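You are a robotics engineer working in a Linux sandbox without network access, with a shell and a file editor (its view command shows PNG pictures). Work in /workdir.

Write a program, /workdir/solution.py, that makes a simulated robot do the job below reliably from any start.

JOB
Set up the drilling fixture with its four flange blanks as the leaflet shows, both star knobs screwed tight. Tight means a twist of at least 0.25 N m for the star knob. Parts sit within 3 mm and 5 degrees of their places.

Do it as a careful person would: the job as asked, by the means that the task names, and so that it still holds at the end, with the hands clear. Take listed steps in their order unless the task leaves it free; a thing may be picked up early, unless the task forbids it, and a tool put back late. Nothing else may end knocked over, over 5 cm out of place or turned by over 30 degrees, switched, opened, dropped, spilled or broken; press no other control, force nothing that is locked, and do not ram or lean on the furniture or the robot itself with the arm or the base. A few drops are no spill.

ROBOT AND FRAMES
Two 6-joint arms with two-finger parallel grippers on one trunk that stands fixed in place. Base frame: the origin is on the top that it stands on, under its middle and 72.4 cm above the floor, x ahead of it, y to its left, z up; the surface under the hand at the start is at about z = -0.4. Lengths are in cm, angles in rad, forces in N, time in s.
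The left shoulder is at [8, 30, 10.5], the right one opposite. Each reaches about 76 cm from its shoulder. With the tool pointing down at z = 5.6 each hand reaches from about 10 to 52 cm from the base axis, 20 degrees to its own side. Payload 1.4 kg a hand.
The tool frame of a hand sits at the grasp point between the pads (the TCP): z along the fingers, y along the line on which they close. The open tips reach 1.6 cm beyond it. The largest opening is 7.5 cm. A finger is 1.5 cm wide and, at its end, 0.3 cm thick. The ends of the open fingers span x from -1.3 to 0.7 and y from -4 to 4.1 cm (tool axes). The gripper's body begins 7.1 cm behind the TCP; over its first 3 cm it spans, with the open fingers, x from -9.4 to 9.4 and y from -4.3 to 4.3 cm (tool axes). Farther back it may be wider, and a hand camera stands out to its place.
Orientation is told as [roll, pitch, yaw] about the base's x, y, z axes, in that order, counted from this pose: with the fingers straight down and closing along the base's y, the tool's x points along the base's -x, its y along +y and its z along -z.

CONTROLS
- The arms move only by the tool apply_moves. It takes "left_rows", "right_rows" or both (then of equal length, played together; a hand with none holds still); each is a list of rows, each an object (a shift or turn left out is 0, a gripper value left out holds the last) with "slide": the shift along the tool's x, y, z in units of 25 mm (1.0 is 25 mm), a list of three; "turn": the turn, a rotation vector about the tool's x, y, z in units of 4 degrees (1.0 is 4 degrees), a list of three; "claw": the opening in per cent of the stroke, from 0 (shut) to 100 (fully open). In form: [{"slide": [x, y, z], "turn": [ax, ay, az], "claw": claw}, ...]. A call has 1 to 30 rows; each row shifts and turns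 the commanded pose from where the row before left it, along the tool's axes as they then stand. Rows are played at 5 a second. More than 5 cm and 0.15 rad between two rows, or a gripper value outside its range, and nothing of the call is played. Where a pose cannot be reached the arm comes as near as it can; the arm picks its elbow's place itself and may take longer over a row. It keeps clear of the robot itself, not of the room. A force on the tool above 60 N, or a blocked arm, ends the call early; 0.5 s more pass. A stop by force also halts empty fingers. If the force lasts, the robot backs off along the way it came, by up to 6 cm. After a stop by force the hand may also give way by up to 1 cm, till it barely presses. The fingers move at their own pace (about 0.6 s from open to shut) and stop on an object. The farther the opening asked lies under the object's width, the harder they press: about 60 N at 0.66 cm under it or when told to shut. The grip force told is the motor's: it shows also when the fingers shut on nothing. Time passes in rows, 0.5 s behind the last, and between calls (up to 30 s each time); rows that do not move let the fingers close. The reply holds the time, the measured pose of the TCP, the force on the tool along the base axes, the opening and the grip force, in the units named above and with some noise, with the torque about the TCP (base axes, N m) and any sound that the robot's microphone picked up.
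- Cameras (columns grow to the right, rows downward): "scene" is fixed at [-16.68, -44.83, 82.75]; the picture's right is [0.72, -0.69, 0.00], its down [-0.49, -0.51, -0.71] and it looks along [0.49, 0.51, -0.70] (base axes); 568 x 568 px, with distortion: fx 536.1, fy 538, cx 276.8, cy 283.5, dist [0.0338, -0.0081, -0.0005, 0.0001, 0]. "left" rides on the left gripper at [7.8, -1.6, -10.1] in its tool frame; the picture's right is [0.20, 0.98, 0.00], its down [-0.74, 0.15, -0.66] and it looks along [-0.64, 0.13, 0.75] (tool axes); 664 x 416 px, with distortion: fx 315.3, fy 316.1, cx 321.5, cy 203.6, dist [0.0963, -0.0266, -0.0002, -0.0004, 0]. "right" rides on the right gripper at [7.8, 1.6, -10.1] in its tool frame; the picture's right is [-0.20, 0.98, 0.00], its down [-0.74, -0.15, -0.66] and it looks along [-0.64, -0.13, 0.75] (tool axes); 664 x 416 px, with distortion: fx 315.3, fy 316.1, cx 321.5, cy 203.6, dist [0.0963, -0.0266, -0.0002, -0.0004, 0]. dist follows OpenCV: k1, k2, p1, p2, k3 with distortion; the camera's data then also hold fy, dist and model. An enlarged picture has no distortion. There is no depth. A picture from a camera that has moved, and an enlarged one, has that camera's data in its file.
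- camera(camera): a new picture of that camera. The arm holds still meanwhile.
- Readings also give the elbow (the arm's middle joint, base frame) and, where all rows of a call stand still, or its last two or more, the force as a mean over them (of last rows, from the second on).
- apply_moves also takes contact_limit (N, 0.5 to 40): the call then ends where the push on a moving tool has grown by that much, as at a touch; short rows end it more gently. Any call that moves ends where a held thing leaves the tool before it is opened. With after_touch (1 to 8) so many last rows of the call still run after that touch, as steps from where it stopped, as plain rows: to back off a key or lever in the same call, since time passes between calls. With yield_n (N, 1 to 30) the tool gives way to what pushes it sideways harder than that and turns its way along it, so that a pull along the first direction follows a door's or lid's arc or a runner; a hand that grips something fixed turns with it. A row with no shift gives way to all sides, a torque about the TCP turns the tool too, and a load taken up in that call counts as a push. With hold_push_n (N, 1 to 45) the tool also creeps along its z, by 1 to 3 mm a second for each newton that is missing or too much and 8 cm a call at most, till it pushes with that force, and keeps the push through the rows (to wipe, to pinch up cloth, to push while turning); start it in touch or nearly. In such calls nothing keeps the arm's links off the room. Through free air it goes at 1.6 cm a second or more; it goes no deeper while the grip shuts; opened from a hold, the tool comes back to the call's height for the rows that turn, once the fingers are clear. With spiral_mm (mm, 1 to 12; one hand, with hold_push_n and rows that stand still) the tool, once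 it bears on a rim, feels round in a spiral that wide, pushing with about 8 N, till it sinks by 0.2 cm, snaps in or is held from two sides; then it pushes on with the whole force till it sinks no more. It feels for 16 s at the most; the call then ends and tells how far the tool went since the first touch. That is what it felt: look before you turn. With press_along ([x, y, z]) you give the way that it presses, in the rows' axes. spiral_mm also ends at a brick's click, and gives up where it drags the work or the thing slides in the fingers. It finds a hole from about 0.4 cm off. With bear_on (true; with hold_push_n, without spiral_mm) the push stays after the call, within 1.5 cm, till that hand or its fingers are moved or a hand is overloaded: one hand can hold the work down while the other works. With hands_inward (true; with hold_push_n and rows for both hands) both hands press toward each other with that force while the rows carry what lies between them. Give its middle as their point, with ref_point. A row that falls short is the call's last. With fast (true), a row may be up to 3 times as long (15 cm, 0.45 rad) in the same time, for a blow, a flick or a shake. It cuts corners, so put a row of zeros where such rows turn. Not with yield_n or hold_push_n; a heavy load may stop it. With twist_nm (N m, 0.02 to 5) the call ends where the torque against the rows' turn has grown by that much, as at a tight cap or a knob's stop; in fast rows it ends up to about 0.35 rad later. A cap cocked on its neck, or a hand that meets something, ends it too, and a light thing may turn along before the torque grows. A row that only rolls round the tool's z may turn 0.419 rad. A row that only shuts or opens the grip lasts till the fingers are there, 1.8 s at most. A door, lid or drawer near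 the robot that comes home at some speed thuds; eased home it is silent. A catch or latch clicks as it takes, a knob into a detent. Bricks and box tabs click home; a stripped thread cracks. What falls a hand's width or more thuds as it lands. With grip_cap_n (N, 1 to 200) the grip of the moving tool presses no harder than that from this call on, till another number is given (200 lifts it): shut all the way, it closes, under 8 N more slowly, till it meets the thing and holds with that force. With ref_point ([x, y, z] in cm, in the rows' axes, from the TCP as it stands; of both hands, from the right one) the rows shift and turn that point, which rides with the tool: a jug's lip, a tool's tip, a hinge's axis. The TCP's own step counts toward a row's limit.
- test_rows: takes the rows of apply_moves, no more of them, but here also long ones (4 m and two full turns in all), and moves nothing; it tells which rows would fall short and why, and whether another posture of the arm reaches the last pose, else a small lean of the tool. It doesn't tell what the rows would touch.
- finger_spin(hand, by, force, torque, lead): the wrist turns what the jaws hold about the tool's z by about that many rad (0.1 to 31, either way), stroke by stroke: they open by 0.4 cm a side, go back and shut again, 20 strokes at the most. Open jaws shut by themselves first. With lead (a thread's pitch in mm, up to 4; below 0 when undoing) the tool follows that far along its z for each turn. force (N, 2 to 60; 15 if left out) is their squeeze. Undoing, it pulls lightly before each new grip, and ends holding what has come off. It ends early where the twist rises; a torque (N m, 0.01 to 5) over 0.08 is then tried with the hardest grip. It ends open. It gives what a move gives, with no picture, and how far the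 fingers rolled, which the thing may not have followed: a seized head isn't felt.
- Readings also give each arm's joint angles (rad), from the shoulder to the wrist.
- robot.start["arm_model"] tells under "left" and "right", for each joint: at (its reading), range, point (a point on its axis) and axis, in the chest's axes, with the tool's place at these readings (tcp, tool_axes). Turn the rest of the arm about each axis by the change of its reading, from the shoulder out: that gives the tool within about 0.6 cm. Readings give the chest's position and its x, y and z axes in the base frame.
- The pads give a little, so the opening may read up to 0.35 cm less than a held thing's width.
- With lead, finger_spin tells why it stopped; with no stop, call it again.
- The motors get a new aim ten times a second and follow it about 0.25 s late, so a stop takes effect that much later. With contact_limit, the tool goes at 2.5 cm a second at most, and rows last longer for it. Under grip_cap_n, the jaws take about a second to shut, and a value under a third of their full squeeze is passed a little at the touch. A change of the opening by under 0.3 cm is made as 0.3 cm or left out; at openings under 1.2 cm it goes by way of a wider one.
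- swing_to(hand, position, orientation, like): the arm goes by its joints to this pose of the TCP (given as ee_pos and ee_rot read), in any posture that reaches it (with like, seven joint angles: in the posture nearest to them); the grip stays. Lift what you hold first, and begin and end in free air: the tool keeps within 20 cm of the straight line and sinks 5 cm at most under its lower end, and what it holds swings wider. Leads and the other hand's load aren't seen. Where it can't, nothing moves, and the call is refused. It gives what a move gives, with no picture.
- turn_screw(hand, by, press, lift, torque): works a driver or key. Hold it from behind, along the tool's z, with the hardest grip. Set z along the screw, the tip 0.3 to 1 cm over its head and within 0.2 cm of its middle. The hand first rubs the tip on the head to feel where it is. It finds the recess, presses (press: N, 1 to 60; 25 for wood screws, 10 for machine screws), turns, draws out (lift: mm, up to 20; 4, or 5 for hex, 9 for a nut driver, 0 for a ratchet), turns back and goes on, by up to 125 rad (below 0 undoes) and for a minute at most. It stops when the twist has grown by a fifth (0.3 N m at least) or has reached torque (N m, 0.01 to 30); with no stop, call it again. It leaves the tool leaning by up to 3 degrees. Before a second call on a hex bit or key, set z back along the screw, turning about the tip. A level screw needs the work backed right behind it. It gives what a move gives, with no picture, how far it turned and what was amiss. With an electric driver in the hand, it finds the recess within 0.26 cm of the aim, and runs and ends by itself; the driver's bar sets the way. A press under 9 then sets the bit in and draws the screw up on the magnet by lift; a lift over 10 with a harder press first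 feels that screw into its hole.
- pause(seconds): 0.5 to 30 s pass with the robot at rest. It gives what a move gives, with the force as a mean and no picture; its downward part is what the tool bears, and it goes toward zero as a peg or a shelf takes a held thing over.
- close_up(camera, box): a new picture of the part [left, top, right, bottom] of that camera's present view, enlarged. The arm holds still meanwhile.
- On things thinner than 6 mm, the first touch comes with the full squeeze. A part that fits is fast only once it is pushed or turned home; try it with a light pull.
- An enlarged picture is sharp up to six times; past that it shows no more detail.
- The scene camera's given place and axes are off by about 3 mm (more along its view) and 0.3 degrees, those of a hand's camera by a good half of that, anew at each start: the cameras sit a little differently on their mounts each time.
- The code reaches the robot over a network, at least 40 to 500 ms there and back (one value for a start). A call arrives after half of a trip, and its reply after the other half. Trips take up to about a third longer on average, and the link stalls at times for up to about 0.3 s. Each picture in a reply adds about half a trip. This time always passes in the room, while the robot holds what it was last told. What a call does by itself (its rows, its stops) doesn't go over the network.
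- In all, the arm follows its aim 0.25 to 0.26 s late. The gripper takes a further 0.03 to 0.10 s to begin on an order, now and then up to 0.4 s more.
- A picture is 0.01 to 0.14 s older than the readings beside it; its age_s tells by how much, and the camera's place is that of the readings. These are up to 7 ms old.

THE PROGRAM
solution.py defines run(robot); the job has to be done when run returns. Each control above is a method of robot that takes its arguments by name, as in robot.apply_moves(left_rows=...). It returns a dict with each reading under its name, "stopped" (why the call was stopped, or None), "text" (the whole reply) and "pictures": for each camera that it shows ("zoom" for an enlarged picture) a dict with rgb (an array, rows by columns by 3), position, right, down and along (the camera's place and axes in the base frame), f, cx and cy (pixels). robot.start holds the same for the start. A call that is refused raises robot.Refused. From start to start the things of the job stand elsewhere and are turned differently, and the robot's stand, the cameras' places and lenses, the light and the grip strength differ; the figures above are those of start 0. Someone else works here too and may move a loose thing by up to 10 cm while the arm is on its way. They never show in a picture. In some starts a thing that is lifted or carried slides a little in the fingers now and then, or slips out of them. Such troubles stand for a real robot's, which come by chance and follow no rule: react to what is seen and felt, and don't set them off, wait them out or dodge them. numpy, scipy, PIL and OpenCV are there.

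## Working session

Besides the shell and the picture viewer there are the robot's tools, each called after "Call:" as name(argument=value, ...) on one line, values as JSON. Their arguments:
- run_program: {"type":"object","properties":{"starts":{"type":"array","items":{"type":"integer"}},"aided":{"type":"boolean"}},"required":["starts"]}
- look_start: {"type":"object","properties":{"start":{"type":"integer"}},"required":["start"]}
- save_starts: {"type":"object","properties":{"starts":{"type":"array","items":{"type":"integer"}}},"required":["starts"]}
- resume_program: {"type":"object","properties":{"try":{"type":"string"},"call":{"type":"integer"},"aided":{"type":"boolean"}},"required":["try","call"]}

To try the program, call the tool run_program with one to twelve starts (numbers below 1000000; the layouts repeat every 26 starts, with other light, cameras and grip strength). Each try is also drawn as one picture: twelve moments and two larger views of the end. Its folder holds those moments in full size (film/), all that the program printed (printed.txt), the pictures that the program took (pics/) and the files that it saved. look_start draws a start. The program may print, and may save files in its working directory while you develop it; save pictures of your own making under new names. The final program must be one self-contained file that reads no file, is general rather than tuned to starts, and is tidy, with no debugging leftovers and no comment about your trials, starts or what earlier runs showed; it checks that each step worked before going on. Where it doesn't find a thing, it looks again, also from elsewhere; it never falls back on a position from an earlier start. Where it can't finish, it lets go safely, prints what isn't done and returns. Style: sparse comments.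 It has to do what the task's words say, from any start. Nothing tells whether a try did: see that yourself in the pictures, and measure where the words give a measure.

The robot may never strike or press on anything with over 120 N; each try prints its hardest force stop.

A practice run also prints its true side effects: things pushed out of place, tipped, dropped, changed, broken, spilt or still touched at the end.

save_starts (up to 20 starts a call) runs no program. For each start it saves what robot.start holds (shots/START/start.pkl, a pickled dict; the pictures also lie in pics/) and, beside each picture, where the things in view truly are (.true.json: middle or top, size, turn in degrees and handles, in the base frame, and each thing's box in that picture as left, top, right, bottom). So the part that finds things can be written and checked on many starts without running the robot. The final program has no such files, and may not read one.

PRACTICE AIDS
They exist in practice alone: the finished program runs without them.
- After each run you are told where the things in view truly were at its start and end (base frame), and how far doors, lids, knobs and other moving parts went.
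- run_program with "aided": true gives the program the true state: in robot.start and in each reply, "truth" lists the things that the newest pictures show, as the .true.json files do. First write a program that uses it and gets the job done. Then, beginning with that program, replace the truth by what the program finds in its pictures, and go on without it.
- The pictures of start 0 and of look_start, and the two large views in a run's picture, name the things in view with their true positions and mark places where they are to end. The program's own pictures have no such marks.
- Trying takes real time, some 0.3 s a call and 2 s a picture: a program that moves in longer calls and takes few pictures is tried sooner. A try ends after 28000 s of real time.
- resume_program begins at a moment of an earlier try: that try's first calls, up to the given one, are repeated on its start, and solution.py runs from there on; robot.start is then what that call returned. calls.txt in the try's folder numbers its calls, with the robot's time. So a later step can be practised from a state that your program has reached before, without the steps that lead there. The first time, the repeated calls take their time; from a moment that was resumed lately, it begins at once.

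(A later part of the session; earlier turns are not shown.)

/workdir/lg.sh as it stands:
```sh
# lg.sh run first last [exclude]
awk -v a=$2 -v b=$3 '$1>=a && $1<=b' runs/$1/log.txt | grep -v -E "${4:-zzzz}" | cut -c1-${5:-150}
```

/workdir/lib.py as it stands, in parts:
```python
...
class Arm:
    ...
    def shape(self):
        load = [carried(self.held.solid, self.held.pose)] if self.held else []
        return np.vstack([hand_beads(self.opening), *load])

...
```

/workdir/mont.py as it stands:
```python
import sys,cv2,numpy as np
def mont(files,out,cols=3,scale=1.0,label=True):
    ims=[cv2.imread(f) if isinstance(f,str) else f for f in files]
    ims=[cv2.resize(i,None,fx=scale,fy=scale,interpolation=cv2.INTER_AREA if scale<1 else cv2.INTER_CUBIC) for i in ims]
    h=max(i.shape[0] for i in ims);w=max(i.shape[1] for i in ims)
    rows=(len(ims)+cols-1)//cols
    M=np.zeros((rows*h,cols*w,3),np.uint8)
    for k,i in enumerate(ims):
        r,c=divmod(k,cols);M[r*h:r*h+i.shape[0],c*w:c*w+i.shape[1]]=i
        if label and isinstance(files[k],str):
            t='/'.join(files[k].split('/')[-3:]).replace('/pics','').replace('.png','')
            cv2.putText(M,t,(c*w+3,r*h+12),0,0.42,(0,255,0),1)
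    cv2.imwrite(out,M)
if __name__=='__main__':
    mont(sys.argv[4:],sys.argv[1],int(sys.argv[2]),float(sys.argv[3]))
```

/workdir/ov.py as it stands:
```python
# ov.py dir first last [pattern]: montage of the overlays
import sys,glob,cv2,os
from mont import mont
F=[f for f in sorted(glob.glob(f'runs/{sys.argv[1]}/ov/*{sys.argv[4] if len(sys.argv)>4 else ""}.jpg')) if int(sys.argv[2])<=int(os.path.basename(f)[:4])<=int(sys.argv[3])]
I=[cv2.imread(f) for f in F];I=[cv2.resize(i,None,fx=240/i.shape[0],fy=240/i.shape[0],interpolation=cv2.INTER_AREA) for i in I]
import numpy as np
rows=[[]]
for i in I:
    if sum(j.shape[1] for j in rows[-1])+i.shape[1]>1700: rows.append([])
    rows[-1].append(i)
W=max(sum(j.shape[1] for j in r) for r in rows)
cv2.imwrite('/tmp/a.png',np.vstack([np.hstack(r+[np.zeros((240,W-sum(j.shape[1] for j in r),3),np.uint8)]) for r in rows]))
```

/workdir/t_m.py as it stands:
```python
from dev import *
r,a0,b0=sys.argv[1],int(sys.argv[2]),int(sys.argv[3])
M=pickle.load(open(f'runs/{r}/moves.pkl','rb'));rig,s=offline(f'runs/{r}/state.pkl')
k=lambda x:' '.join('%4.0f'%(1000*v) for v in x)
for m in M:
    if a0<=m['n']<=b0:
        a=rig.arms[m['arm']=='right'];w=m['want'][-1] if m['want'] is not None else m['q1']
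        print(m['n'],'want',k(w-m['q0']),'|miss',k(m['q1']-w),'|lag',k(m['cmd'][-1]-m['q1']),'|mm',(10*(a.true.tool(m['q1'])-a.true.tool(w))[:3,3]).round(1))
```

Call:
run_program(starts=[117,120,122,125,126,110,119,123,127,129,105,112])

```text
start 117: the program ran to its end; ended at 1899 s after 869 calls; force stops 0; side effects: none; picture: runs/034_start117/film.png
truly, at the start (base frame, cm): locating pin middle [34.9, 34.4, 1.5], turned -1.0 degrees; flange blank middle [6.5, -11.0, 0.8], turned 153.0 degrees; locating pin middle [40.7, 31.1, 1.5], turned 65.0 degrees; flange blank middle [0.6, 12.1, 0.8], turned 35.0 degrees; locating pin middle [32.3, 23.9, 1.5], turned 166.0 degrees; flange blank middle [18.9, 16.9, 0.8], turned 132.0 degrees; locating pin middle [39.1, -9.5, 1.5], turned -24.0 degrees; flange blank middle [13.5, 8.5, 0.8], turned -8.0 degrees; tooling ball middle [70.8, 21.3, 0.8], turned -117.0 degrees; brass setting puck middle [60.8, 35.0, 2.2], turned -95.0 degrees; lift spring middle [48.4, 5.4, 1.3], turned 76.0 degrees; bridge clamp middle [16.2, -18.5, 0.7], turned -133.0 degrees; thick washer middle [43.1, 44.3, 0.1], turned -155.0 degrees; lift spring middle [47.8, 38.9, 1.3], turned -159.0 degrees; bridge clamp middle [23.5, -7.9, 0.7], turned -24.0 degrees; thick washer middle [41.5, 23.9, 0.1], turned 26.0 degrees
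truly, at the end (base frame, cm): locating pin middle [40.7, 10.8, 2.3], turned -31.0 degrees; flange blank middle [31.3, 0.3, 4.0], turned -115.0 degrees; locating pin middle [31.3, 0.4, 2.3], turned 53.0 degrees; flange blank middle [24.7, 6.5, 4.0], turned -8.0 degrees; locating pin middle [34.0, 16.8, 2.3], turned 166.0 degrees; flange blank middle [34.1, 16.9, 4.0], turned 134.0 degrees; flange blank middle [40.7, 10.7, 4.0], turned 38.0 degrees; tooling ball middle [29.4, 11.6, 3.1], turned -134.0 degrees; brass setting puck middle [36.0, 5.6, 2.4], turned -125.0 degrees; lift spring middle [28.0, 3.4, 3.5], turned 47.0 degrees; bridge clamp middle [28.0, 3.4, 5.4], turned -43.0 degrees; thick washer middle [27.9, 3.4, 6.8], turned 142.0 degrees; lift spring middle [37.4, 13.8, 3.5], turned 158.0 degrees; bridge clamp middle [37.5, 13.8, 5.4], turned 137.0 degrees; thick washer middle [37.5, 13.8, 6.8], turned 40.0 degrees; star knob middle [37.4, 13.8, 8.4], turned 72.0 degrees
A star knob is tight at 0.54 N m.
A star knob is tight at 0.57 N m.
real 2734 calls 869 troubles 2 leant 0 blocked 0

start 120: the program ran to its end; ended at 1447 s after 820 calls; force stops 0; side effects: none; picture: runs/034_start120/film.png
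truly, at the start (base frame, cm): locating pin middle [32.4, 38.6, 1.3], turned 115.0 degrees; flange blank middle [13.0, -7.7, 0.8], turned -130.0 degrees; locating pin middle [59.5, 45.5, 1.5], turned 68.0 degrees; flange blank middle [22.2, 4.3, 0.8], turned -94.0 degrees; flange blank middle [49.9, 11.6, 0.8], turned -149.0 degrees; locating pin middle [31.0, 44.4, 1.5], turned -76.0 degrees; flange blank middle [26.1, -12.8, 0.8], turned -53.0 degrees; tooling ball middle [46.7, 35.9, 2.3], turned -116.0 degrees; brass setting puck middle [24.4, 28.9, 1.6], turned -113.0 degrees; lift spring middle [13.0, 33.2, 1.3], turned 83.0 degrees; bridge clamp middle [15.5, 22.3, 0.6], turned 49.0 degrees; thick washer middle [16.9, 46.1, 0.1], turned -37.0 degrees; lift spring middle [55.3, 31.2, 1.3], turned -162.0 degrees; bridge clamp middle [9.8, 10.4, 0.6], turned -149.0 degrees; thick washer middle [25.9, 39.7, 0.1], turned -42.0 degrees; star knob middle [49.5, 21.9, 0.9], turned 177.0 degrees
truly, at the end (base frame, cm): locating pin middle [31.3, 14.4, 2.3], turned 142.0 degrees; flange blank middle [42.4, 26.7, 4.0], turned -39.0 degrees; flange blank middle [40.1, 12.9, 4.0], turned -130.0 degrees; flange blank middle [33.6, 28.1, 4.0], turned -120.0 degrees; locating pin middle [42.4, 26.7, 2.3], turned -93.0 degrees; flange blank middle [31.3, 14.4, 4.0], turned -19.0 degrees; tooling ball middle [32.4, 21.3, 3.1], turned 169.0 degrees; brass setting puck middle [41.3, 19.8, 2.4], turned -128.0 degrees; lift spring middle [38.0, 27.5, 3.5], turned 29.0 degrees; bridge clamp middle [35.7, 13.7, 5.4], turned 171.0 degrees; thick washer middle [38.0, 27.5, 6.8], turned -80.0 degrees; lift spring middle [35.7, 13.6, 3.5], turned 169.0 degrees; bridge clamp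 middle [38.0, 27.4, 5.4], turned 170.0 degrees; thick washer middle [35.7, 13.6, 6.8], turned -89.0 degrees; star knob middle [35.7, 13.6, 8.4], turned 110.0 degrees; star knob middle [38.0, 27.4, 8.4], turned 138.0 degrees
A star knob is tight at 0.53 N m.
A star knob is tight at 0.52 N m.
real 2276 calls 820 troubles 3 leant 0 blocked 0

start 122: the program ran to its end; ended at 1472 s after 801 calls; force stops 0; side effects: none; picture: runs/034_start122/film.png
truly, at the start (base frame, cm): locating pin middle [54.4, -4.4, 1.6], turned 52.0 degrees; flange blank middle [26.7, -38.1, 0.9], turned -66.0 degrees; locating pin middle [20.2, 10.5, 1.6], turned 144.0 degrees; flange blank middle [54.5, -23.7, 0.9], turned -21.0 degrees; locating pin middle [39.8, -5.2, 1.6], turned -95.0 degrees; flange blank middle [25.0, -53.5, 0.9], turned -86.0 degrees; tooling ball middle [33.8, -7.4, 2.4], turned 30.0 degrees; brass setting puck middle [27.8, -0.2, 1.7], turned 67.0 degrees; lift spring middle [24.2, -18.3, 1.3], turned 81.0 degrees; bridge clamp middle [64.8, -43.0, 0.7], turned -163.0 degrees; thick washer middle [59.0, 17.5, 0.2], turned -64.0 degrees; lift spring middle [6.3, 8.2, 1.3], turned -56.0 degrees; bridge clamp middle [51.2, -51.0, 1.3], turned -87.0 degrees; thick washer middle [54.5, 2.7, 0.2], turned -177.0 degrees; star knob middle [16.5, -7.7, 1.0], turned -132.0 degrees; star knob middle [24.9, -12.2, 1.0], turned -126.0 degrees
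truly, at the end (base frame, cm): flange blank middle [44.0, -26.9, 4.1], turned -65.0 degrees; flange blank middle [42.2, -12.9, 4.1], turned 139.0 degrees; flange blank middle [33.3, -14.1, 4.1], turned -22.0 degrees; flange blank middle [35.0, -28.0, 4.1], turned -42.0 degrees; tooling ball middle [34.2, -21.0, 3.2], turned -16.0 degrees; brass setting puck middle [43.1, -19.9, 2.5], turned 22.0 degrees; lift spring middle [37.7, -13.5, 3.5], turned 78.0 degrees; bridge clamp middle [37.8, -13.5, 5.5], turned -173.0 degrees; thick washer middle [37.8, -13.6, 6.8], turned -109.0 degrees; lift spring middle [39.5, -27.4, 3.5], turned -163.0 degrees; bridge clamp middle [39.6, -27.5, 5.5], turned 6.0 degrees; thick washer middle [39.6, -27.4, 6.8], turned 154.0 degrees; star knob middle [39.5, -27.4, 8.4], turned 146.0 degrees; star knob middle [37.7, -13.5, 8.4], turned -145.0 degrees; clamp rest middle [48.2, -51.1, 0.4], turned -87.0 degrees
A star knob is tight at 0.56 N m.
A star knob is tight at 0.54 N m.
real 2095 calls 801 troubles 2 leant 0 blocked 0

start 125: the program ran to its end; ended at 1724 s after 858 calls; force stops 0; side effects: none; picture: runs/034_start125/film.png
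truly, at the start (base frame, cm): locating pin middle [21.6, 40.1, 1.7], turned 58.0 degrees; flange blank middle [47.6, -7.1, 1.0], turned -41.0 degrees; locating pin middle [66.0, 40.4, 1.7], turned -78.0 degrees; flange blank middle [31.9, -15.1, 1.0], turned -10.0 degrees; locating pin middle [41.4, 54.7, 1.7], turned -50.0 degrees; flange blank middle [18.2, 1.4, 1.0], turned 127.0 degrees; locating pin middle [31.3, 35.1, 1.7], turned -9.0 degrees; flange blank middle [17.9, -10.2, 1.0], turned -154.0 degrees; tooling ball middle [27.5, 27.0, 2.5], turned -41.0 degrees; brass setting puck middle [28.1, 12.4, 1.8], turned -108.0 degrees; lift spring middle [22.8, 16.8, 1.5], turned 89.0 degrees; bridge clamp middle [29.7, -25.6, 0.8], turned -46.0 degrees; thick washer middle [26.3, 3.3, 0.3], turned -141.0 degrees; lift spring middle [68.2, 45.0, 1.5], turned 73.0 degrees; bridge clamp middle [53.5, -30.1, 0.8], turned 17.0 degrees; thick washer middle [57.7, 51.3, 0.3], turned -136.0 degrees
truly, at the end (base frame, cm): locating pin middle [44.8, 12.9, 2.5], turned 69.0 degrees; flange blank middle [41.9, -0.8, 4.2], turned -10.0 degrees; locating pin middle [33.1, 1.0, 2.5], turned -138.0 degrees; flange blank middle [33.1, 1.1, 4.2], turned -49.0 degrees; locating pin middle [41.9, -0.8, 2.5], turned -65.0 degrees; flange blank middle [44.8, 12.8, 4.2], turned -158.0 degrees; locating pin middle [36.0, 14.7, 2.5], turned -40.0 degrees; flange blank middle [36.0, 14.7, 4.2], turned -93.0 degrees; tooling ball middle [34.6, 7.9, 3.3], turned -43.0 degrees; brass setting puck middle [43.3, 6.0, 2.6], turned -95.0 degrees; lift spring middle [37.6, 0.1, 3.7], turned 57.0 degrees; bridge clamp middle [40.5, 13.7, 5.6], turned -12.0 degrees; thick washer middle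 [37.5, 0.0, 7.0], turned -138.0 degrees; lift spring middle [40.3, 13.8, 3.7], turned -4.0 degrees; bridge clamp middle [37.5, 0.2, 5.6], turned -12.0 degrees; thick washer middle [40.4, 13.7, 7.0], turned -161.0 degrees
A star knob is tight at 0.59 N m.
A star knob is tight at 0.53 N m.
real 2432 calls 858 troubles 0 leant 0 blocked 0

start 126: the program ran to its end; ended at 1357 s after 781 calls; force stops 0; side effects: none; picture: runs/034_start126/film.png
truly, at the start (base frame, cm): locating pin middle [45.6, -7.0, 1.4], turned 84.0 degrees; flange blank middle [25.0, -35.1, 0.7], turned 78.0 degrees; locating pin middle [23.4, -10.3, 1.4], turned 174.0 degrees; flange blank middle [23.1, -59.9, 0.7], turned 177.0 degrees; locating pin middle [29.1, 19.8, 1.4], turned 47.0 degrees; flange blank middle [25.1, -45.0, 0.7], turned -138.0 degrees; locating pin middle [23.6, -22.0, 1.4], turned 87.0 degrees; tooling ball middle [35.3, 20.2, 2.2], turned 126.0 degrees; brass setting puck middle [24.7, 5.7, 1.5], turned -13.0 degrees; lift spring middle [5.7, 13.1, 1.1], turned 175.0 degrees; bridge clamp middle [49.6, -63.3, 0.5], turned -20.0 degrees; thick washer middle [21.8, -28.1, 0.0], turned -119.0 degrees; lift spring middle [11.5, -7.2, 1.1], turned 100.0 degrees; bridge clamp middle [51.1, -36.4, 0.5], turned -59.0 degrees; thick washer middle [16.6, -29.0, 0.0], turned -74.0 degrees; star knob middle [15.9, -13.1, 0.8], turned -112.0 degrees
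truly, at the end (base frame, cm): locating pin middle [31.3, -30.8, 2.2], turned 53.0 degrees; flange blank middle [31.2, -30.9, 3.9], turned 76.0 degrees; flange blank middle [40.1, -29.5, 3.9], turned -137.0 degrees; flange blank middle [38.1, -15.7, 3.9], turned -45.0 degrees; locating pin middle [40.2, -29.5, 2.2], turned 74.0 degrees; flange blank middle [29.2, -17.0, 3.9], turned -3.0 degrees; tooling ball middle [30.2, -23.9, 3.0], turned 85.0 degrees; brass setting puck middle [39.2, -22.6, 2.3], turned -57.0 degrees; lift spring middle [35.7, -30.1, 3.3], turned 68.0 degrees; bridge clamp middle [35.8, -30.2, 5.3], turned 8.0 degrees; thick washer middle [35.7, -30.1, 6.7], turned -164.0 degrees; lift spring middle [33.6, -16.3, 3.3], turned 53.0 degrees; bridge clamp middle [33.7, -16.4, 5.3], turned 8.0 degrees; thick washer middle [33.7, -16.4, 6.7], turned -31.0 degrees; star knob middle [35.7, -30.1, 8.3], turned 99.0 degrees; star knob middle [33.7, -16.3, 8.3], turned 43.0 degrees
A star knob is tight at 0.61 N m.
A star knob is tight at 0.56 N m.
real 2074 calls 781 troubles 3 leant 0 blocked 0

start 110: the program ran to its end; ended at 1656 s after 867 calls; force stops 0; side effects: none; picture: runs/034_start110/film.png
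truly, at the start (base frame, cm): locating pin middle [20.4, 6.6, 0.9], turned 147.0 degrees; flange blank middle [35.8, -58.0, 0.1], turned -91.0 degrees; locating pin middle [31.8, -5.4, 0.9], turned 130.0 degrees; flange blank middle [52.8, -30.4, 0.1], turned -69.0 degrees; locating pin middle [38.6, 25.5, 0.9], turned 32.0 degrees; flange blank middle [20.7, -35.2, 0.1], turned -131.0 degrees; locating pin middle [54.0, -15.8, 0.9], turned 46.0 degrees; flange blank middle [44.3, -47.7, 0.1], turned -63.0 degrees; tooling ball middle [57.2, -21.9, 1.6], turned -95.0 degrees; brass setting puck middle [46.0, 22.8, 1.0], turned 128.0 degrees; lift spring middle [23.8, -14.1, 0.6], turned -1.0 degrees; bridge clamp middle [70.1, -45.4, 0.0], turned 112.0 degrees; thick washer middle [27.3, -18.4, -0.6], turned -153.0 degrees; lift spring middle [47.8, -1.8, 0.6], turned 97.0 degrees; bridge clamp middle [34.1, -39.8, 0.0], turned -97.0 degrees; thick washer middle [27.9, 15.8, -0.6], turned 62.0 degrees
truly, at the end (base frame, cm): locating pin middle [45.8, -24.1, 1.7], turned 54.0 degrees; flange blank middle [42.6, -10.5, 3.3], turned 14.0 degrees; locating pin middle [42.5, -10.5, 1.7], turned -45.0 degrees; flange blank middle [37.1, -26.3, 3.3], turned -40.0 degrees; locating pin middle [33.8, -12.6, 1.7], turned 47.0 degrees; flange blank middle [45.8, -24.1, 3.3], turned -84.0 degrees; locating pin middle [37.1, -26.2, 1.7], turned 46.0 degrees; flange blank middle [33.8, -12.6, 3.3], turned -16.0 degrees; tooling ball middle [35.4, -19.4, 2.4], turned -52.0 degrees; brass setting puck middle [44.2, -17.3, 1.8], turned 82.0 degrees; lift spring middle [41.4, -25.2, 2.8], turned -32.0 degrees; bridge clamp middle [38.3, -11.5, 4.8], turned -167.0 degrees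; thick washer middle [38.1, -11.5, 6.1], turned -170.0 degrees; lift spring middle [38.2, -11.6, 2.8], turned 82.0 degrees; bridge clamp middle [41.4, -25.2, 4.8], turned 13.0 degrees; thick washer middle [41.4, -25.2, 6.1], turned 30.0 degrees
A star knob is tight at 0.61 N m.
A star knob is tight at 0.57 N m.
real 2451 calls 867 troubles 2 leant 0 blocked 0

start 119: the program ran to its end; ended at 1485 s after 837 calls; force stops 0; side effects: none; picture: runs/034_start119/film.png
truly, at the start (base frame, cm): locating pin middle [53.3, 18.2, 1.3], turned -96.0 degrees; flange blank middle [51.8, -22.9, 0.9], turned 40.0 degrees; locating pin middle [42.0, -4.7, 1.6], turned 170.0 degrees; flange blank middle [16.9, -28.1, 0.9], turned -83.0 degrees; locating pin middle [57.3, 3.3, 1.6], turned 38.0 degrees; flange blank middle [27.4, -45.7, 0.9], turned 152.0 degrees; locating pin middle [15.1, 0.3, 1.6], turned 147.0 degrees; flange blank middle [20.8, -36.5, 0.9], turned 95.0 degrees; tooling ball middle [47.6, -14.0, 2.4], turned -107.0 degrees; brass setting puck middle [23.8, 15.1, 1.7], turned 168.0 degrees; lift spring middle [56.8, 11.8, 1.3], turned 25.0 degrees; bridge clamp middle [46.2, -37.5, 1.0], turned 54.0 degrees; thick washer middle [30.0, 6.1, 0.2], turned -44.0 degrees; lift spring middle [48.5, -3.5, 1.3], turned 169.0 degrees; bridge clamp middle [59.5, -50.1, 0.7], turned 75.0 degrees; thick washer middle [22.8, 5.5, 0.2], turned 152.0 degrees
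truly, at the end (base frame, cm): locating pin middle [40.3, -11.9, 2.4], turned 62.0 degrees; flange blank middle [30.4, -25.3, 4.1], turned 40.0 degrees; flange blank middle [31.3, -11.4, 4.1], turned -40.0 degrees; locating pin middle [31.3, -11.4, 2.4], turned 21.0 degrees; flange blank middle [40.3, -11.9, 4.1], turned -136.0 degrees; flange blank middle [39.3, -25.8, 4.1], turned 137.0 degrees; tooling ball middle [30.8, -18.3, 3.2], turned -106.0 degrees; brass setting puck middle [39.9, -18.9, 2.5], turned 123.0 degrees; lift spring middle [35.8, -11.6, 3.5], turned -20.0 degrees; bridge clamp middle [34.8, -25.6, 5.5], turned -4.0 degrees; thick washer middle [35.8, -11.7, 6.8], turned -88.0 degrees; lift spring middle [34.9, -25.5, 3.5], turned 179.0 degrees; bridge clamp middle [35.8, -11.7, 5.5], turned -4.0 degrees; thick washer middle [34.8, -25.6, 6.8], turned 92.0 degrees; star knob middle [34.9, -25.6, 8.4], turned -127.0 degrees; star knob middle [35.8, -11.6, 8.4], turned 85.0 degrees
A star knob is tight at 0.57 N m.
A star knob is tight at 0.51 N m.
real 2087 calls 837 troubles 8 leant 0 blocked 0

start 123: the program ran to its end; ended at 1319 s after 781 calls; force stops 0; side effects: none; picture: runs/034_start123/film.png
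truly, at the start (base frame, cm): locating pin middle [50.2, 2.6, 1.9], turned -93.0 degrees; flange blank middle [36.7, -9.5, 1.1], turned -143.0 degrees; locating pin middle [65.8, 42.1, 1.9], turned 60.0 degrees; flange blank middle [12.5, -7.6, 1.1], turned 124.0 degrees; locating pin middle [51.1, 44.1, 1.9], turned 30.0 degrees; flange blank middle [3.1, -13.7, 1.1], turned 34.0 degrees; locating pin middle [55.8, 13.7, 1.9], turned -158.0 degrees; tooling ball middle [54.2, 6.5, 2.6], turned -80.0 degrees; brass setting puck middle [60.9, 19.4, 2.0], turned -105.0 degrees; lift spring middle [37.6, 30.1, 1.6], turned -58.0 degrees; bridge clamp middle [23.4, -18.6, 1.6], turned -121.0 degrees; thick washer middle [31.5, 30.7, 0.4], turned -5.0 degrees; lift spring middle [23.6, 36.7, 1.6], turned -113.0 degrees; bridge clamp middle [28.6, -21.7, 1.6], turned -121.0 degrees; thick washer middle [49.0, 16.0, 0.4], turned 77.0 degrees; star knob middle [33.3, 49.7, 1.2], turned -117.0 degrees
truly, at the end (base frame, cm): flange blank middle [26.6, 6.1, 4.3], turned -127.0 degrees; locating pin middle [35.0, 17.3, 2.7], turned 15.0 degrees; flange blank middle [42.2, 11.9, 4.3], turned -176.0 degrees; locating pin middle [42.2, 11.9, 2.7], turned 2.0 degrees; flange blank middle [35.1, 17.3, 4.3], turned 124.0 degrees; locating pin middle [26.7, 6.1, 2.7], turned -174.0 degrees; flange blank middle [33.9, 0.6, 4.3], turned -87.0 degrees; tooling ball middle [30.9, 11.7, 3.4], turned -93.0 degrees; brass setting puck middle [38.1, 6.3, 2.8], turned -118.0 degrees; lift spring middle [38.6, 14.7, 3.8], turned -148.0 degrees; bridge clamp middle [30.3, 3.3, 5.7], turned -37.0 degrees; thick washer middle [38.6, 14.6, 7.1], turned -50.0 degrees; lift spring middle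 [30.3, 3.4, 3.8], turned -143.0 degrees; bridge clamp middle [38.7, 14.5, 5.7], turned -37.0 degrees; thick washer middle [30.3, 3.3, 7.1], turned -12.0 degrees; star knob middle [38.7, 14.6, 8.7], turned 172.0 degrees
A star knob is tight at 0.58 N m.
A star knob is tight at 0.59 N m.
real 1929 calls 781 troubles 1 leant 0 blocked 0

start 127: the program ran to its end; ended at 1772 s after 863 calls; force stops 0; side effects: none; picture: runs/034_start127/film.png
truly, at the start (base frame, cm): flange blank middle [19.9, -34.8, 0.1], turned -136.0 degrees; locating pin middle [6.3, 14.0, 0.9], turned -85.0 degrees; flange blank middle [16.2, -58.0, 0.1], turned -76.0 degrees; locating pin middle [47.8, -7.5, 0.9], turned -116.0 degrees; flange blank middle [62.7, -41.4, 0.1], turned 63.0 degrees; locating pin middle [27.8, -4.3, 0.6], turned -142.0 degrees; flange blank middle [22.7, -26.2, 0.1], turned -170.0 degrees; tooling ball middle [27.6, -1.1, 1.6], turned 152.0 degrees; brass setting puck middle [50.1, 21.0, 1.0], turned -6.0 degrees; lift spring middle [26.6, 5.9, 0.6], turned -26.0 degrees; bridge clamp middle [51.2, -31.3, 0.0], turned -59.0 degrees; thick washer middle [24.6, -14.8, -0.6], turned -171.0 degrees; lift spring middle [12.1, 11.7, 0.6], turned -38.0 degrees; bridge clamp middle [42.4, -60.4, 0.0], turned -154.0 degrees; thick washer middle [21.1, -6.2, -0.6], turned 12.0 degrees; star knob middle [17.1, -18.4, 0.2], turned 37.0 degrees
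truly, at the end (base frame, cm): locating pin middle [32.1, -28.3, 1.7], turned -71.0 degrees; flange blank middle [41.1, -27.3, 3.3], turned -78.0 degrees; flange blank middle [32.1, -28.2, 3.3], turned -5.0 degrees; locating pin middle [41.1, -27.3, 1.7], turned -161.0 degrees; flange blank middle [30.6, -14.3, 3.3], turned 92.0 degrees; flange blank middle [39.6, -13.4, 3.3], turned -94.0 degrees; tooling ball middle [31.4, -21.3, 2.4], turned 105.0 degrees; brass setting puck middle [40.4, -20.4, 1.8], turned -13.0 degrees; lift spring middle [35.0, -13.8, 2.8], turned -61.0 degrees; bridge clamp middle [35.2, -13.8, 4.8], turned 6.0 degrees; thick washer middle [36.6, -27.9, 6.1], turned -173.0 degrees; lift spring middle [36.5, -27.8, 2.8], turned -112.0 degrees; bridge clamp middle [36.7, -27.8, 4.8], turned -175.0 degrees; thick washer middle [35.1, -13.9, 6.1], turned -47.0 degrees; star knob middle [36.6, -27.8, 7.7], turned -99.0 degrees; star knob middle [35.1, -13.9, 7.7], turned 128.0 degrees
A star knob is tight at 0.51 N m.
A star knob is tight at 0.55 N m.
real 2545 calls 863 troubles 4 leant 0 blocked 0

start 129: the program ran to its end; ended at 1270 s after 755 calls; force stops 0; side effects: none; picture: runs/034_start129/film.png
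truly, at the start (base frame, cm): locating pin middle [12.4, 14.2, 0.9], turned -1.0 degrees; flange blank middle [18.1, -47.1, 0.1], turned -52.0 degrees; locating pin middle [47.4, -13.1, 0.9], turned 24.0 degrees; locating pin middle [18.1, -1.9, 0.9], turned -79.0 degrees; flange blank middle [19.8, -14.3, 0.1], turned 105.0 degrees; locating pin middle [53.3, 13.9, 0.9], turned -4.0 degrees; flange blank middle [48.0, -61.5, 0.1], turned 1.0 degrees; tooling ball middle [33.0, 0.6, 1.6], turned 113.0 degrees; brass setting puck middle [25.7, -2.0, 1.0], turned -21.0 degrees; lift spring middle [20.3, -32.2, 0.6], turned 154.0 degrees; bridge clamp middle [37.6, -47.1, 0.0], turned -92.0 degrees; thick washer middle [41.7, -8.9, -0.6], turned 136.0 degrees; lift spring middle [33.1, 9.7, 0.6], turned 107.0 degrees; bridge clamp middle [50.4, -48.1, 0.6], turned -82.0 degrees; thick washer middle [54.4, -16.9, -0.6], turned -91.0 degrees; star knob middle [13.1, 5.0, 0.2], turned -62.0 degrees
truly, at the end (base frame, cm): flange blank middle [40.9, -31.1, 3.3], turned -22.0 degrees; flange blank middle [31.9, -31.0, 3.3], turned -28.0 degrees; flange blank middle [41.0, -17.2, 3.3], turned 100.0 degrees; locating pin middle [32.1, -17.1, 1.7], turned -21.0 degrees; flange blank middle [32.1, -17.1, 3.3], turned 62.0 degrees; tooling ball middle [32.0, -24.1, 2.4], turned 82.0 degrees; brass setting puck middle [41.0, -24.1, 1.8], turned -67.0 degrees; lift spring middle [36.6, -17.0, 2.8], turned 137.0 degrees; bridge clamp middle [36.6, -17.1, 4.8], turned -1.0 degrees; thick washer middle [36.4, -31.0, 6.1], turned 79.0 degrees; lift spring middle [36.4, -31.1, 2.8], turned 48.0 degrees; bridge clamp middle [36.5, -31.1, 4.8], turned -1.0 degrees; thick washer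 middle [36.5, -17.0, 6.1], turned -123.0 degrees; star knob middle [36.4, -31.1, 7.7], turned 170.0 degrees; star knob middle [36.5, -17.1, 7.7], turned -61.0 degrees; clamp rest middle [47.4, -48.6, -0.4], turned -82.0 degrees
A star knob is tight at 0.50 N m.
A star knob is tight at 0.63 N m.
real 1905 calls 755 troubles 0 leant 0 blocked 0

start 105: the program ran to its end; ended at 1680 s after 778 calls; force stops 0; side effects: none; picture: runs/034_start105/film.png
truly, at the start (base frame, cm): locating pin middle [50.8, 28.0, 1.5], turned 96.0 degrees; flange blank middle [51.3, -16.4, 0.7], turned -105.0 degrees; locating pin middle [45.8, -4.5, 1.5], turned 137.0 degrees; flange blank middle [8.5, -14.0, 0.7], turned -7.0 degrees; locating pin middle [44.1, 7.5, 1.5], turned -89.0 degrees; flange blank middle [18.4, -34.7, 0.7], turned -153.0 degrees; flange blank middle [39.0, -43.7, 0.7], turned -36.0 degrees; tooling ball middle [20.8, -10.7, 0.7], turned 80.0 degrees; brass setting puck middle [14.6, 14.8, 1.6], turned -155.0 degrees; lift spring middle [15.9, 22.9, 1.2], turned -136.0 degrees; bridge clamp middle [30.1, -31.4, 0.6], turned 177.0 degrees; thick washer middle [18.4, -13.8, 0.0], turned -156.0 degrees; lift spring middle [11.9, -1.3, 1.2], turned -7.0 degrees; bridge clamp middle [52.1, -39.5, 0.7], turned -5.0 degrees; thick washer middle [47.3, 1.5, 0.0], turned 7.0 degrees; star knob middle [23.9, 10.6, 0.8], turned -121.0 degrees
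truly, at the end (base frame, cm): locating pin middle [38.5, -2.3, 2.3], turned 65.0 degrees; flange blank middle [31.2, -17.2, 3.9], turned -105.0 degrees; flange blank middle [29.6, -3.3, 3.9], turned -140.0 degrees; locating pin middle [31.2, -17.2, 2.3], turned -149.0 degrees; flange blank middle [40.1, -16.2, 3.9], turned -18.0 degrees; flange blank middle [38.5, -2.3, 3.9], turned 23.0 degrees; tooling ball middle [30.4, -10.3, 3.0], turned -53.0 degrees; brass setting puck middle [39.3, -9.3, 2.4], turned 160.0 degrees; lift spring middle [34.1, -2.8, 3.4], turned 168.0 degrees; bridge clamp middle [34.1, -2.7, 5.3], turned -174.0 degrees; thick washer middle [34.1, -2.9, 6.7], turned 142.0 degrees; lift spring middle [35.6, -16.8, 3.4], turned -53.0 degrees; bridge clamp middle [35.7, -16.6, 5.3], turned 6.0 degrees; thick washer middle [35.6, -16.7, 6.7], turned -52.0 degrees; star knob middle [35.6, -16.7, 8.3], turned 176.0 degrees; star knob middle [34.1, -2.8, 8.3], turned -125.0 degrees
A star knob is tight at 0.57 N m.
A star knob is tight at 0.62 N m.
real 2283 calls 778 troubles 0 leant 0 blocked 0

start 112: the program ran to its end; ended at 1772 s after 835 calls; force stops 0; side effects: none; picture: runs/034_start112/film.png
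truly, at the start (base frame, cm): locating pin middle [31.2, 53.8, 1.8], turned 167.0 degrees; flange blank middle [17.0, 17.2, 1.0], turned 21.0 degrees; locating pin middle [38.9, 41.3, 1.8], turned 109.0 degrees; flange blank middle [15.3, -18.0, 1.0], turned -106.0 degrees; locating pin middle [38.1, 26.7, 1.8], turned -59.0 degrees; flange blank middle [22.7, -9.5, 1.0], turned -173.0 degrees; locating pin middle [36.1, 34.2, 1.5], turned -154.0 degrees; flange blank middle [5.3, -15.9, 1.0], turned 42.0 degrees; tooling ball middle [52.6, 10.5, 2.5], turned 83.0 degrees; brass setting puck middle [51.0, 50.9, 1.9], turned -43.0 degrees; lift spring middle [23.3, 36.2, 1.5], turned 80.0 degrees; bridge clamp middle [10.7, -1.9, 0.9], turned 106.0 degrees; thick washer middle [58.6, 38.8, 0.3], turned -143.0 degrees; lift spring middle [48.9, 7.2, 1.5], turned -19.0 degrees; bridge clamp middle [23.3, -28.0, 0.9], turned -36.0 degrees; thick washer middle [36.4, 47.7, 0.3], turned 20.0 degrees
truly, at the end (base frame, cm): locating pin middle [31.9, 17.8, 2.6], turned 107.0 degrees; flange blank middle [28.3, 4.2, 4.2], turned 1.0 degrees; locating pin middle [28.3, 4.2, 2.6], turned 76.0 degrees; flange blank middle [31.9, 17.8, 4.2], turned -48.0 degrees; flange blank middle [40.6, 15.5, 4.2], turned -98.0 degrees; flange blank middle [37.0, 2.0, 4.2], turned -53.0 degrees; tooling ball middle [30.1, 11.0, 3.3], turned 70.0 degrees; brass setting puck middle [38.8, 8.7, 2.7], turned -104.0 degrees; lift spring middle [36.3, 16.7, 3.7], turned 19.0 degrees; bridge clamp middle [36.2, 16.7, 5.7], turned 165.0 degrees; thick washer middle [32.6, 3.1, 7.0], turned 173.0 degrees; lift spring middle [32.6, 3.1, 3.7], turned -36.0 degrees; bridge clamp middle [32.6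, 3.1, 5.7], turned -15.0 degrees; thick washer middle [36.3, 16.6, 7.0], turned -29.0 degrees; star knob middle [32.7, 3.1, 8.6], turned 85.0 degrees; star knob middle [36.3, 16.7, 8.6], turned -62.0 degrees
A star knob is tight at 0.57 N m.
A star knob is tight at 0.56 N m.
real 2443 calls 835 troubles 4 leant 0 blocked 0
```

```bash
cd /workdir; for s in runs/034_*; do echo "== $s"; grep -E 'Trying' $s/log.txt | cut -c1-110 | sed 's/PRINT Trying again://'; done; python - <<'E'
import glob,cv2,numpy as np
I=[cv2.resize(cv2.imread(f),(400,400),interpolation=cv2.INTER_AREA)[40:360] for f in sorted(glob.glob('runs/034_*/end.jpg'))];cv2.imwrite('/tmp/a.png',np.vstack([np.hstack(I[i:i+4]) for i in range(0,12,4)]))
E
```

```text
== runs/034_start105
== runs/034_start110
129 262s  the pin is not where it was
226 426s  the right arm fell short (stopped in row 5 (right hand): the held thing left the 
== runs/034_start112
388 737s  the right hand does not get there
396 752s  the right hand does not get there
404 769s  the right hand does not get there
414 789s  the right arm fell short (stopped in row 11 (right hand): the held thing left the
== runs/034_start117
183 397s  the ball is not where it was
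513 1040s  the clamp has moved
== runs/034_start119
456 662s  the right arm fell short (stopped in row 8 (right hand): the held thing left the 
464 672s  no clamp can be taken to its place
464 672s  no clamp can be taken to its place
479 699s  the clamp cannot be set down as it is held
479 699s  the clamp cannot be set down as it is held
479 699s  the clamp cannot be set down as it is held
515 775s  the clamp does not show between the fingers
523 793s  the clamp is not where it was
== runs/034_start120
339 569s  the left arm fell short (stopped in row 4 (left hand): the held thing left the to
454 723s  the left hand was held up (stopped in row 6 (left hand): the held thing left the 
459 735s  the left arm fell short (None)
== runs/034_start122
122 222s  the right hand does not get there
301 493s  the right hand was held up (stopped in row 6 (right hand): the held thing left th
== runs/034_start123
338 488s  the flange is not where it was
== runs/034_start125
== runs/034_start126
186 320s  the right hand was held up (stopped in row 6 (right hand): the held thing left th
519 750s  the right arm fell short (None)
560 803s  the right hand was held up (stopped in row 6 (right hand): the held thing left th
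== runs/034_start127
69 184s  the right hand does not get there
161 337s  the pin is not where it was
263 553s  the left arm fell short (stopped in row 10 (left hand): the held thing left the t
282 595s  the right hand was held up (stopped in row 6 (right hand): the held thing left th
== runs/034_start129
```

View /tmp/a.png

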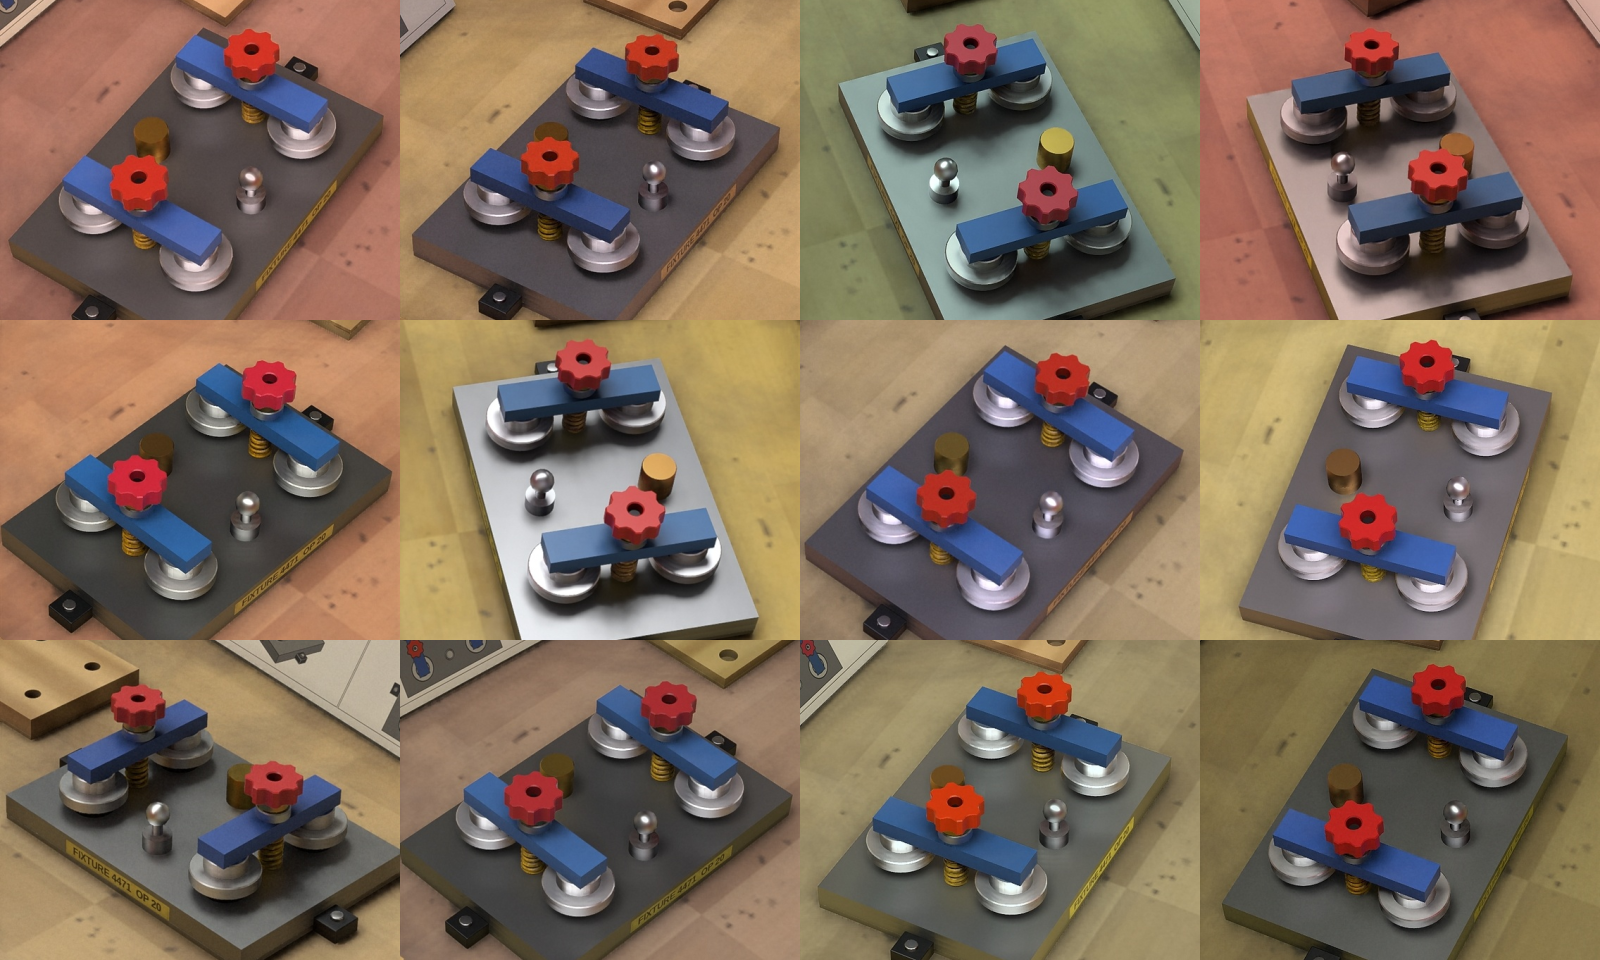

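```bash
cd /workdir && ./lg.sh 034_start119 450 530 'travel|plate' 120 | sed 's/PRINT Trying again://'; ./lg.sh 034_start112 378 416 'travel|plate' 120| sed 's/PRINT Trying again://'; python t_m.py 034_start120 455 459; python t_m.py 034_start126 517 520;  ./lg.sh 034_start126 515 522 'plate' 120; python ov.py 034_start119 463 524 '[ph]*[td]'; cp /tmp/a.png /tmp/b.png; python ov.py 034_start112 378 412 spot; python -c "
import cv2,numpy as np
a,b=cv2.imread('/tmp/a.png'),cv2.imread('/tmp/b.png');w=max(a.shape[1],b.shape[1]);p=lambda i:np.pad(i,((0,0),(0,w-i.shape[1]),(0,0)));cv2.imwrite('/tmp/a.png',np.vstack([p(b),p(a)[:240]]))"
```

```text
451 652s   spot clamp 0.70 0.98 moved 0.21 0.07 -0.15; tilt 7 low -0.24
452 654s   settle -1.2 1. 0.1 0.1 -0. 0.1;
455 657s   held 0.82 0.80 change 0.6 1.4 -1.5 3. -0.1 0.2; vs plan 1.3 1.4 -0.9; open 2.89
456 662s STOP stopped in row 8 (right hand): the held thing left the tool; the commanded pose is now the measured one
456 662s TEXT heard: thud
456 662s  the right arm fell short (stopped in row 8 (right hand): the held thing left the tool; the 
460 665s   note 44. -20. 29.; ['clamp']
462 665s   note -11. 46. 88.; []
462 665s PICK clamp right 58.8 -35.1 1.5; lean 15 w 2.6 price 49.4 -> 23.8 -9.4 -0.8;
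464 672s   spot clamp 0.79 1.00 moved 0.56 -0.62 -0.11; tilt 180 low -0.02
464 672s  no clamp can be taken to its place
464 672s  no clamp can be taken to its place
464 672s PICK clamp right 59.4 -35.8 1.4; lean -158 w 2.6 price 77.7 -> -9.9 -23.2 4.3;
466 675s   spot clamp 0.79 1.00 moved 0.08 -0.01 0.01; tilt 180 low -0.01
468 677s   spot clamp 0.80 1.00 moved -0.12 0.02 -0.08; tilt 180 low -0.09
473 685s   settle -2.2 1.5 -2.2 -0.2 0.2 0.3;
476 688s   held 0.68 0.74 change -0.1 -1.8 3.8 -7.1 6.3 4.1; vs plan 2. -1.8 6.1; open 2.58
479 699s   held 0.74 0.64 change 0.7 -0.6 4. -4.2 7.8 2.1; vs plan 2.7 -2.4 10.1; open 2.55
479 699s  the clamp cannot be set down as it is held
479 699s  the clamp cannot be set down as it is held
479 699s  the clamp cannot be set down as it is held
486 718s   spot clamp 0.80 1.00 moved -0.15 0.07 -0.02; tilt 89 low 0.18
486 718s PICK clamp right 18.6 19.8 6.6; lean -142 w 2.6 price 18.6 -> -24.5 -27.2 4.3;
488 721s   spot clamp 0.81 1.00 moved -0.07 -0.06 0.04; tilt 89 low 0.22
490 724s   spot clamp 0.73 1.00 moved 0.04 -0.01 -0.16; tilt 89 low 0.05
494 730s   settle 1. -0.1 1.4 -0.4 -0.1 -0.5;
497 735s   held 0.75 0.65 change 0.3 -0.3 -0.7 -1. 0. 0.3; vs plan -0.6 -0.3 -2.1; open 2.58
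499 738s   held 0.78 0.65 change 0.2 0. -0.3 0. -0. 0. ; vs plan -0.4 -0.3 -2.4; open 2.58
504 747s   spot clamp 0.79 1.00 moved 0.03 0.02 0.12; tilt 89 low 0.32
504 747s PICK clamp left 9.5 7.1 6.7; lean 30 w 2.6 price 2.3 -> -7. 0. 3.6;
509 766s   spot clamp 0.87 1.00 moved 0.32 -0.06 -0.16; tilt 90 low 0.16
511 769s   spot clamp 0.75 0.96 moved -0.09 -0.1 -0.01; tilt 90 low 0.16
512 771s   settle 0.1 0.8 -0.5 -0.2 -0.2 -0.1;
515 775s  the clamp does not show between the fingers
523 793s   note 10. -4. 11.; []
523 793s   spot clamp 0.10 0.77 moved -0.06 -0.01 -0.11; tilt 1 low 0.16
523 793s  the clamp is not where it was
523 793s PICK clamp right 20.4 -14.8 1.5; lean 7 w 2.6 price 0.6 -> -7. 0. 3.6;
527 813s   spot clamp 0.84 0.92 moved -0.16 0.21 -0.19; tilt 3 low -0.09
529 815s   spot clamp 0.86 1.00 moved -0.01 -0.02 0. ; tilt 3 low -0.07
530 817s   settle -1. -0.1 0.1 0. -0.2 0.3;
380 725s   spot flange 0.54 1.00 moved 0. -0.04 0.16; tilt 0 low -0.05
382 728s   spot flange 0.61 0.95 moved -0.03 0. -0. ; tilt 0 low -0.05
383 730s TEXT right hand out of reach, approached as far as the arm can: row 2 (row 2: the arm would meet the robot's bo
384 731s TEXT right hand out of reach, approached as far as the arm can: row 1 (row 1: the arm would meet the robot's bo
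385 732s TEXT right hand out of reach, approached as far as the arm can: row 1 (row 1: the arm would meet the robot's bo
386 733s TEXT right hand out of reach, approached as far as the arm can: row 1 (row 1: the arm would meet the robot's bo
387 734s TEXT right hand out of reach, approached as far as the arm can: row 1 (row 1: the arm would meet the robot's bo
388 737s  the right hand does not get there
388 737s PICK flange right 4.8 -15.3 0.7; lean 7 w 3.2 price 1.5 -> 7. 4.5 2.1;
391 745s   spot flange 0.59 1.00 moved -0.12 -0.07 0.05; tilt 2 low -0.01
392 747s TEXT right hand out of reach, approached as far as the arm can: row 3 (row 3: the arm would meet the robot's bo
393 747s   spot flange 0.61 0.98 moved -0.05 -0.07 -0.02; tilt 2 low -0.03
394 749s TEXT right hand out of reach, approached as far as the arm can: row 1 (row 1: the arm would meet the robot's bo
395 750s TEXT right hand out of reach, approached as far as the arm can: row 1 (row 1: the arm would meet the robot's bo
396 752s  the right hand does not get there
396 752s PICK flange right 4.6 -15.4 0.7; lean 7 w 3.2 price 2.5 -> 7. 4.5 2.1;
399 760s   spot flange 0.51 1.00 moved 0.3 0.07 0. ; tilt 1 low -0.02
401 764s   spot flange 0.50 0.93 moved -0.03 -0.03 -0.02; tilt 0 low -0.03
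402 766s TEXT right hand out of reach, approached as far as the arm can: row 1 (row 1: the arm would meet the robot's bo
403 767s TEXT right hand out of reach, approached as far as the arm can: row 1 (row 1: the arm would meet the robot's bo
404 769s  the right hand does not get there
404 769s PICK flange right 4.9 -15.4 0.7; lean -23 w 3.2 price 3.4 -> 7. 4.5 2.1;
407 774s   spot flange 0.63 0.94 moved -0.19 -0.09 0.18; tilt 3 low 0.08
409 777s   spot flange 0.62 0.91 moved -0.05 0.01 -0. ; tilt 2 low 0.12
410 780s   settle 0.8 0.1 0.8 -0. 0.3 0.1;
413 784s   held 0.59 0.79 change 1.5 -0.3 -0.4 0.7 0. 0.8; vs plan 0.5 -0.3 -1. ; open 3.09
414 789s STOP stopped in row 11 (right hand): the held thing left the tool; the commanded pose is now the measured one
414 789s  the right arm fell short (stopped in row 11 (right hand): the held thing left the tool; the
456 want    2   13    0    1    0   -1 |miss    2   -4    1   -1   -1   -2 |lag    6   13   -2    6    2   -4 |mm [ 0.3 -0.   0.5]
458 want  708 -264  226  132  526 2731 |miss   -7   19 -113   63  -27 -291 |lag    7  -25  127  -76   40  303 |mm [-0.2 -1.9 26.8]
517 want  298 -180  103 -104 -214 -289 |miss -286  177  -95   98  214  274 |lag  287 -171  111 -109 -213 -271 |mm [-5.8  0.2 16.3]
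518 want   -0    0   -0   -0    0   -2 |miss    0    0    0    0    0    0 |lag  295 -206   59  -36 -229 -283 |mm [0. 0. 0.]
520 want  422  -74  -37   16 -249 -158 |miss    0   -1    1    1    1   -3 |lag    8   -8  -20   11  -16   -9 |mm [-0.2  0.2  0. ]
515 741s   spot washer 0.62 1.00 moved 0.13 -0.06 0.14; tilt 9 low -0.34
515 741s PICK washer right 16.7 -28.9 0.3; lean -15 w 2.5 price 6.3 -> -7. -0. 4.9;
516 749s TEXT right hand out of reach, approached as far as the arm can: row 24 (row 24: the arm would meet the robot's 
516 749s   travel right lag 0. 0. 0. 0. 0. 0.;
517 749s   spot washer 0.73 1.01 moved 0.03 -0.59 -0.19; tilt 18 low -0.70
518 750s TEXT right hand out of reach, approached as far as the arm can: row 1 (row 1: the arm would meet the robot's bo
519 750s TEXT right hand out of reach, approached as far as the arm can: row 1 (row 1: the arm would meet the robot's bo
519 750s PRINT Trying again: the right arm fell short (None)
519 750s PICK washer right 16.7 -29.5 0.6; lean -15 w 2.5 price 9.4 -> -7. -0. 4.9;
521 754s   travel right lag 8. -8. -20. 11. -16. -9.;
522 754s   spot washer 0.52 1.00 moved -0.07 0.42 0.59; tilt 3 low 0.16
522 754s PICK washer right 16.6 -29.1 0.5; lean -15 w 2.5 price 8.6 -> -7. -0. 4.9;
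```

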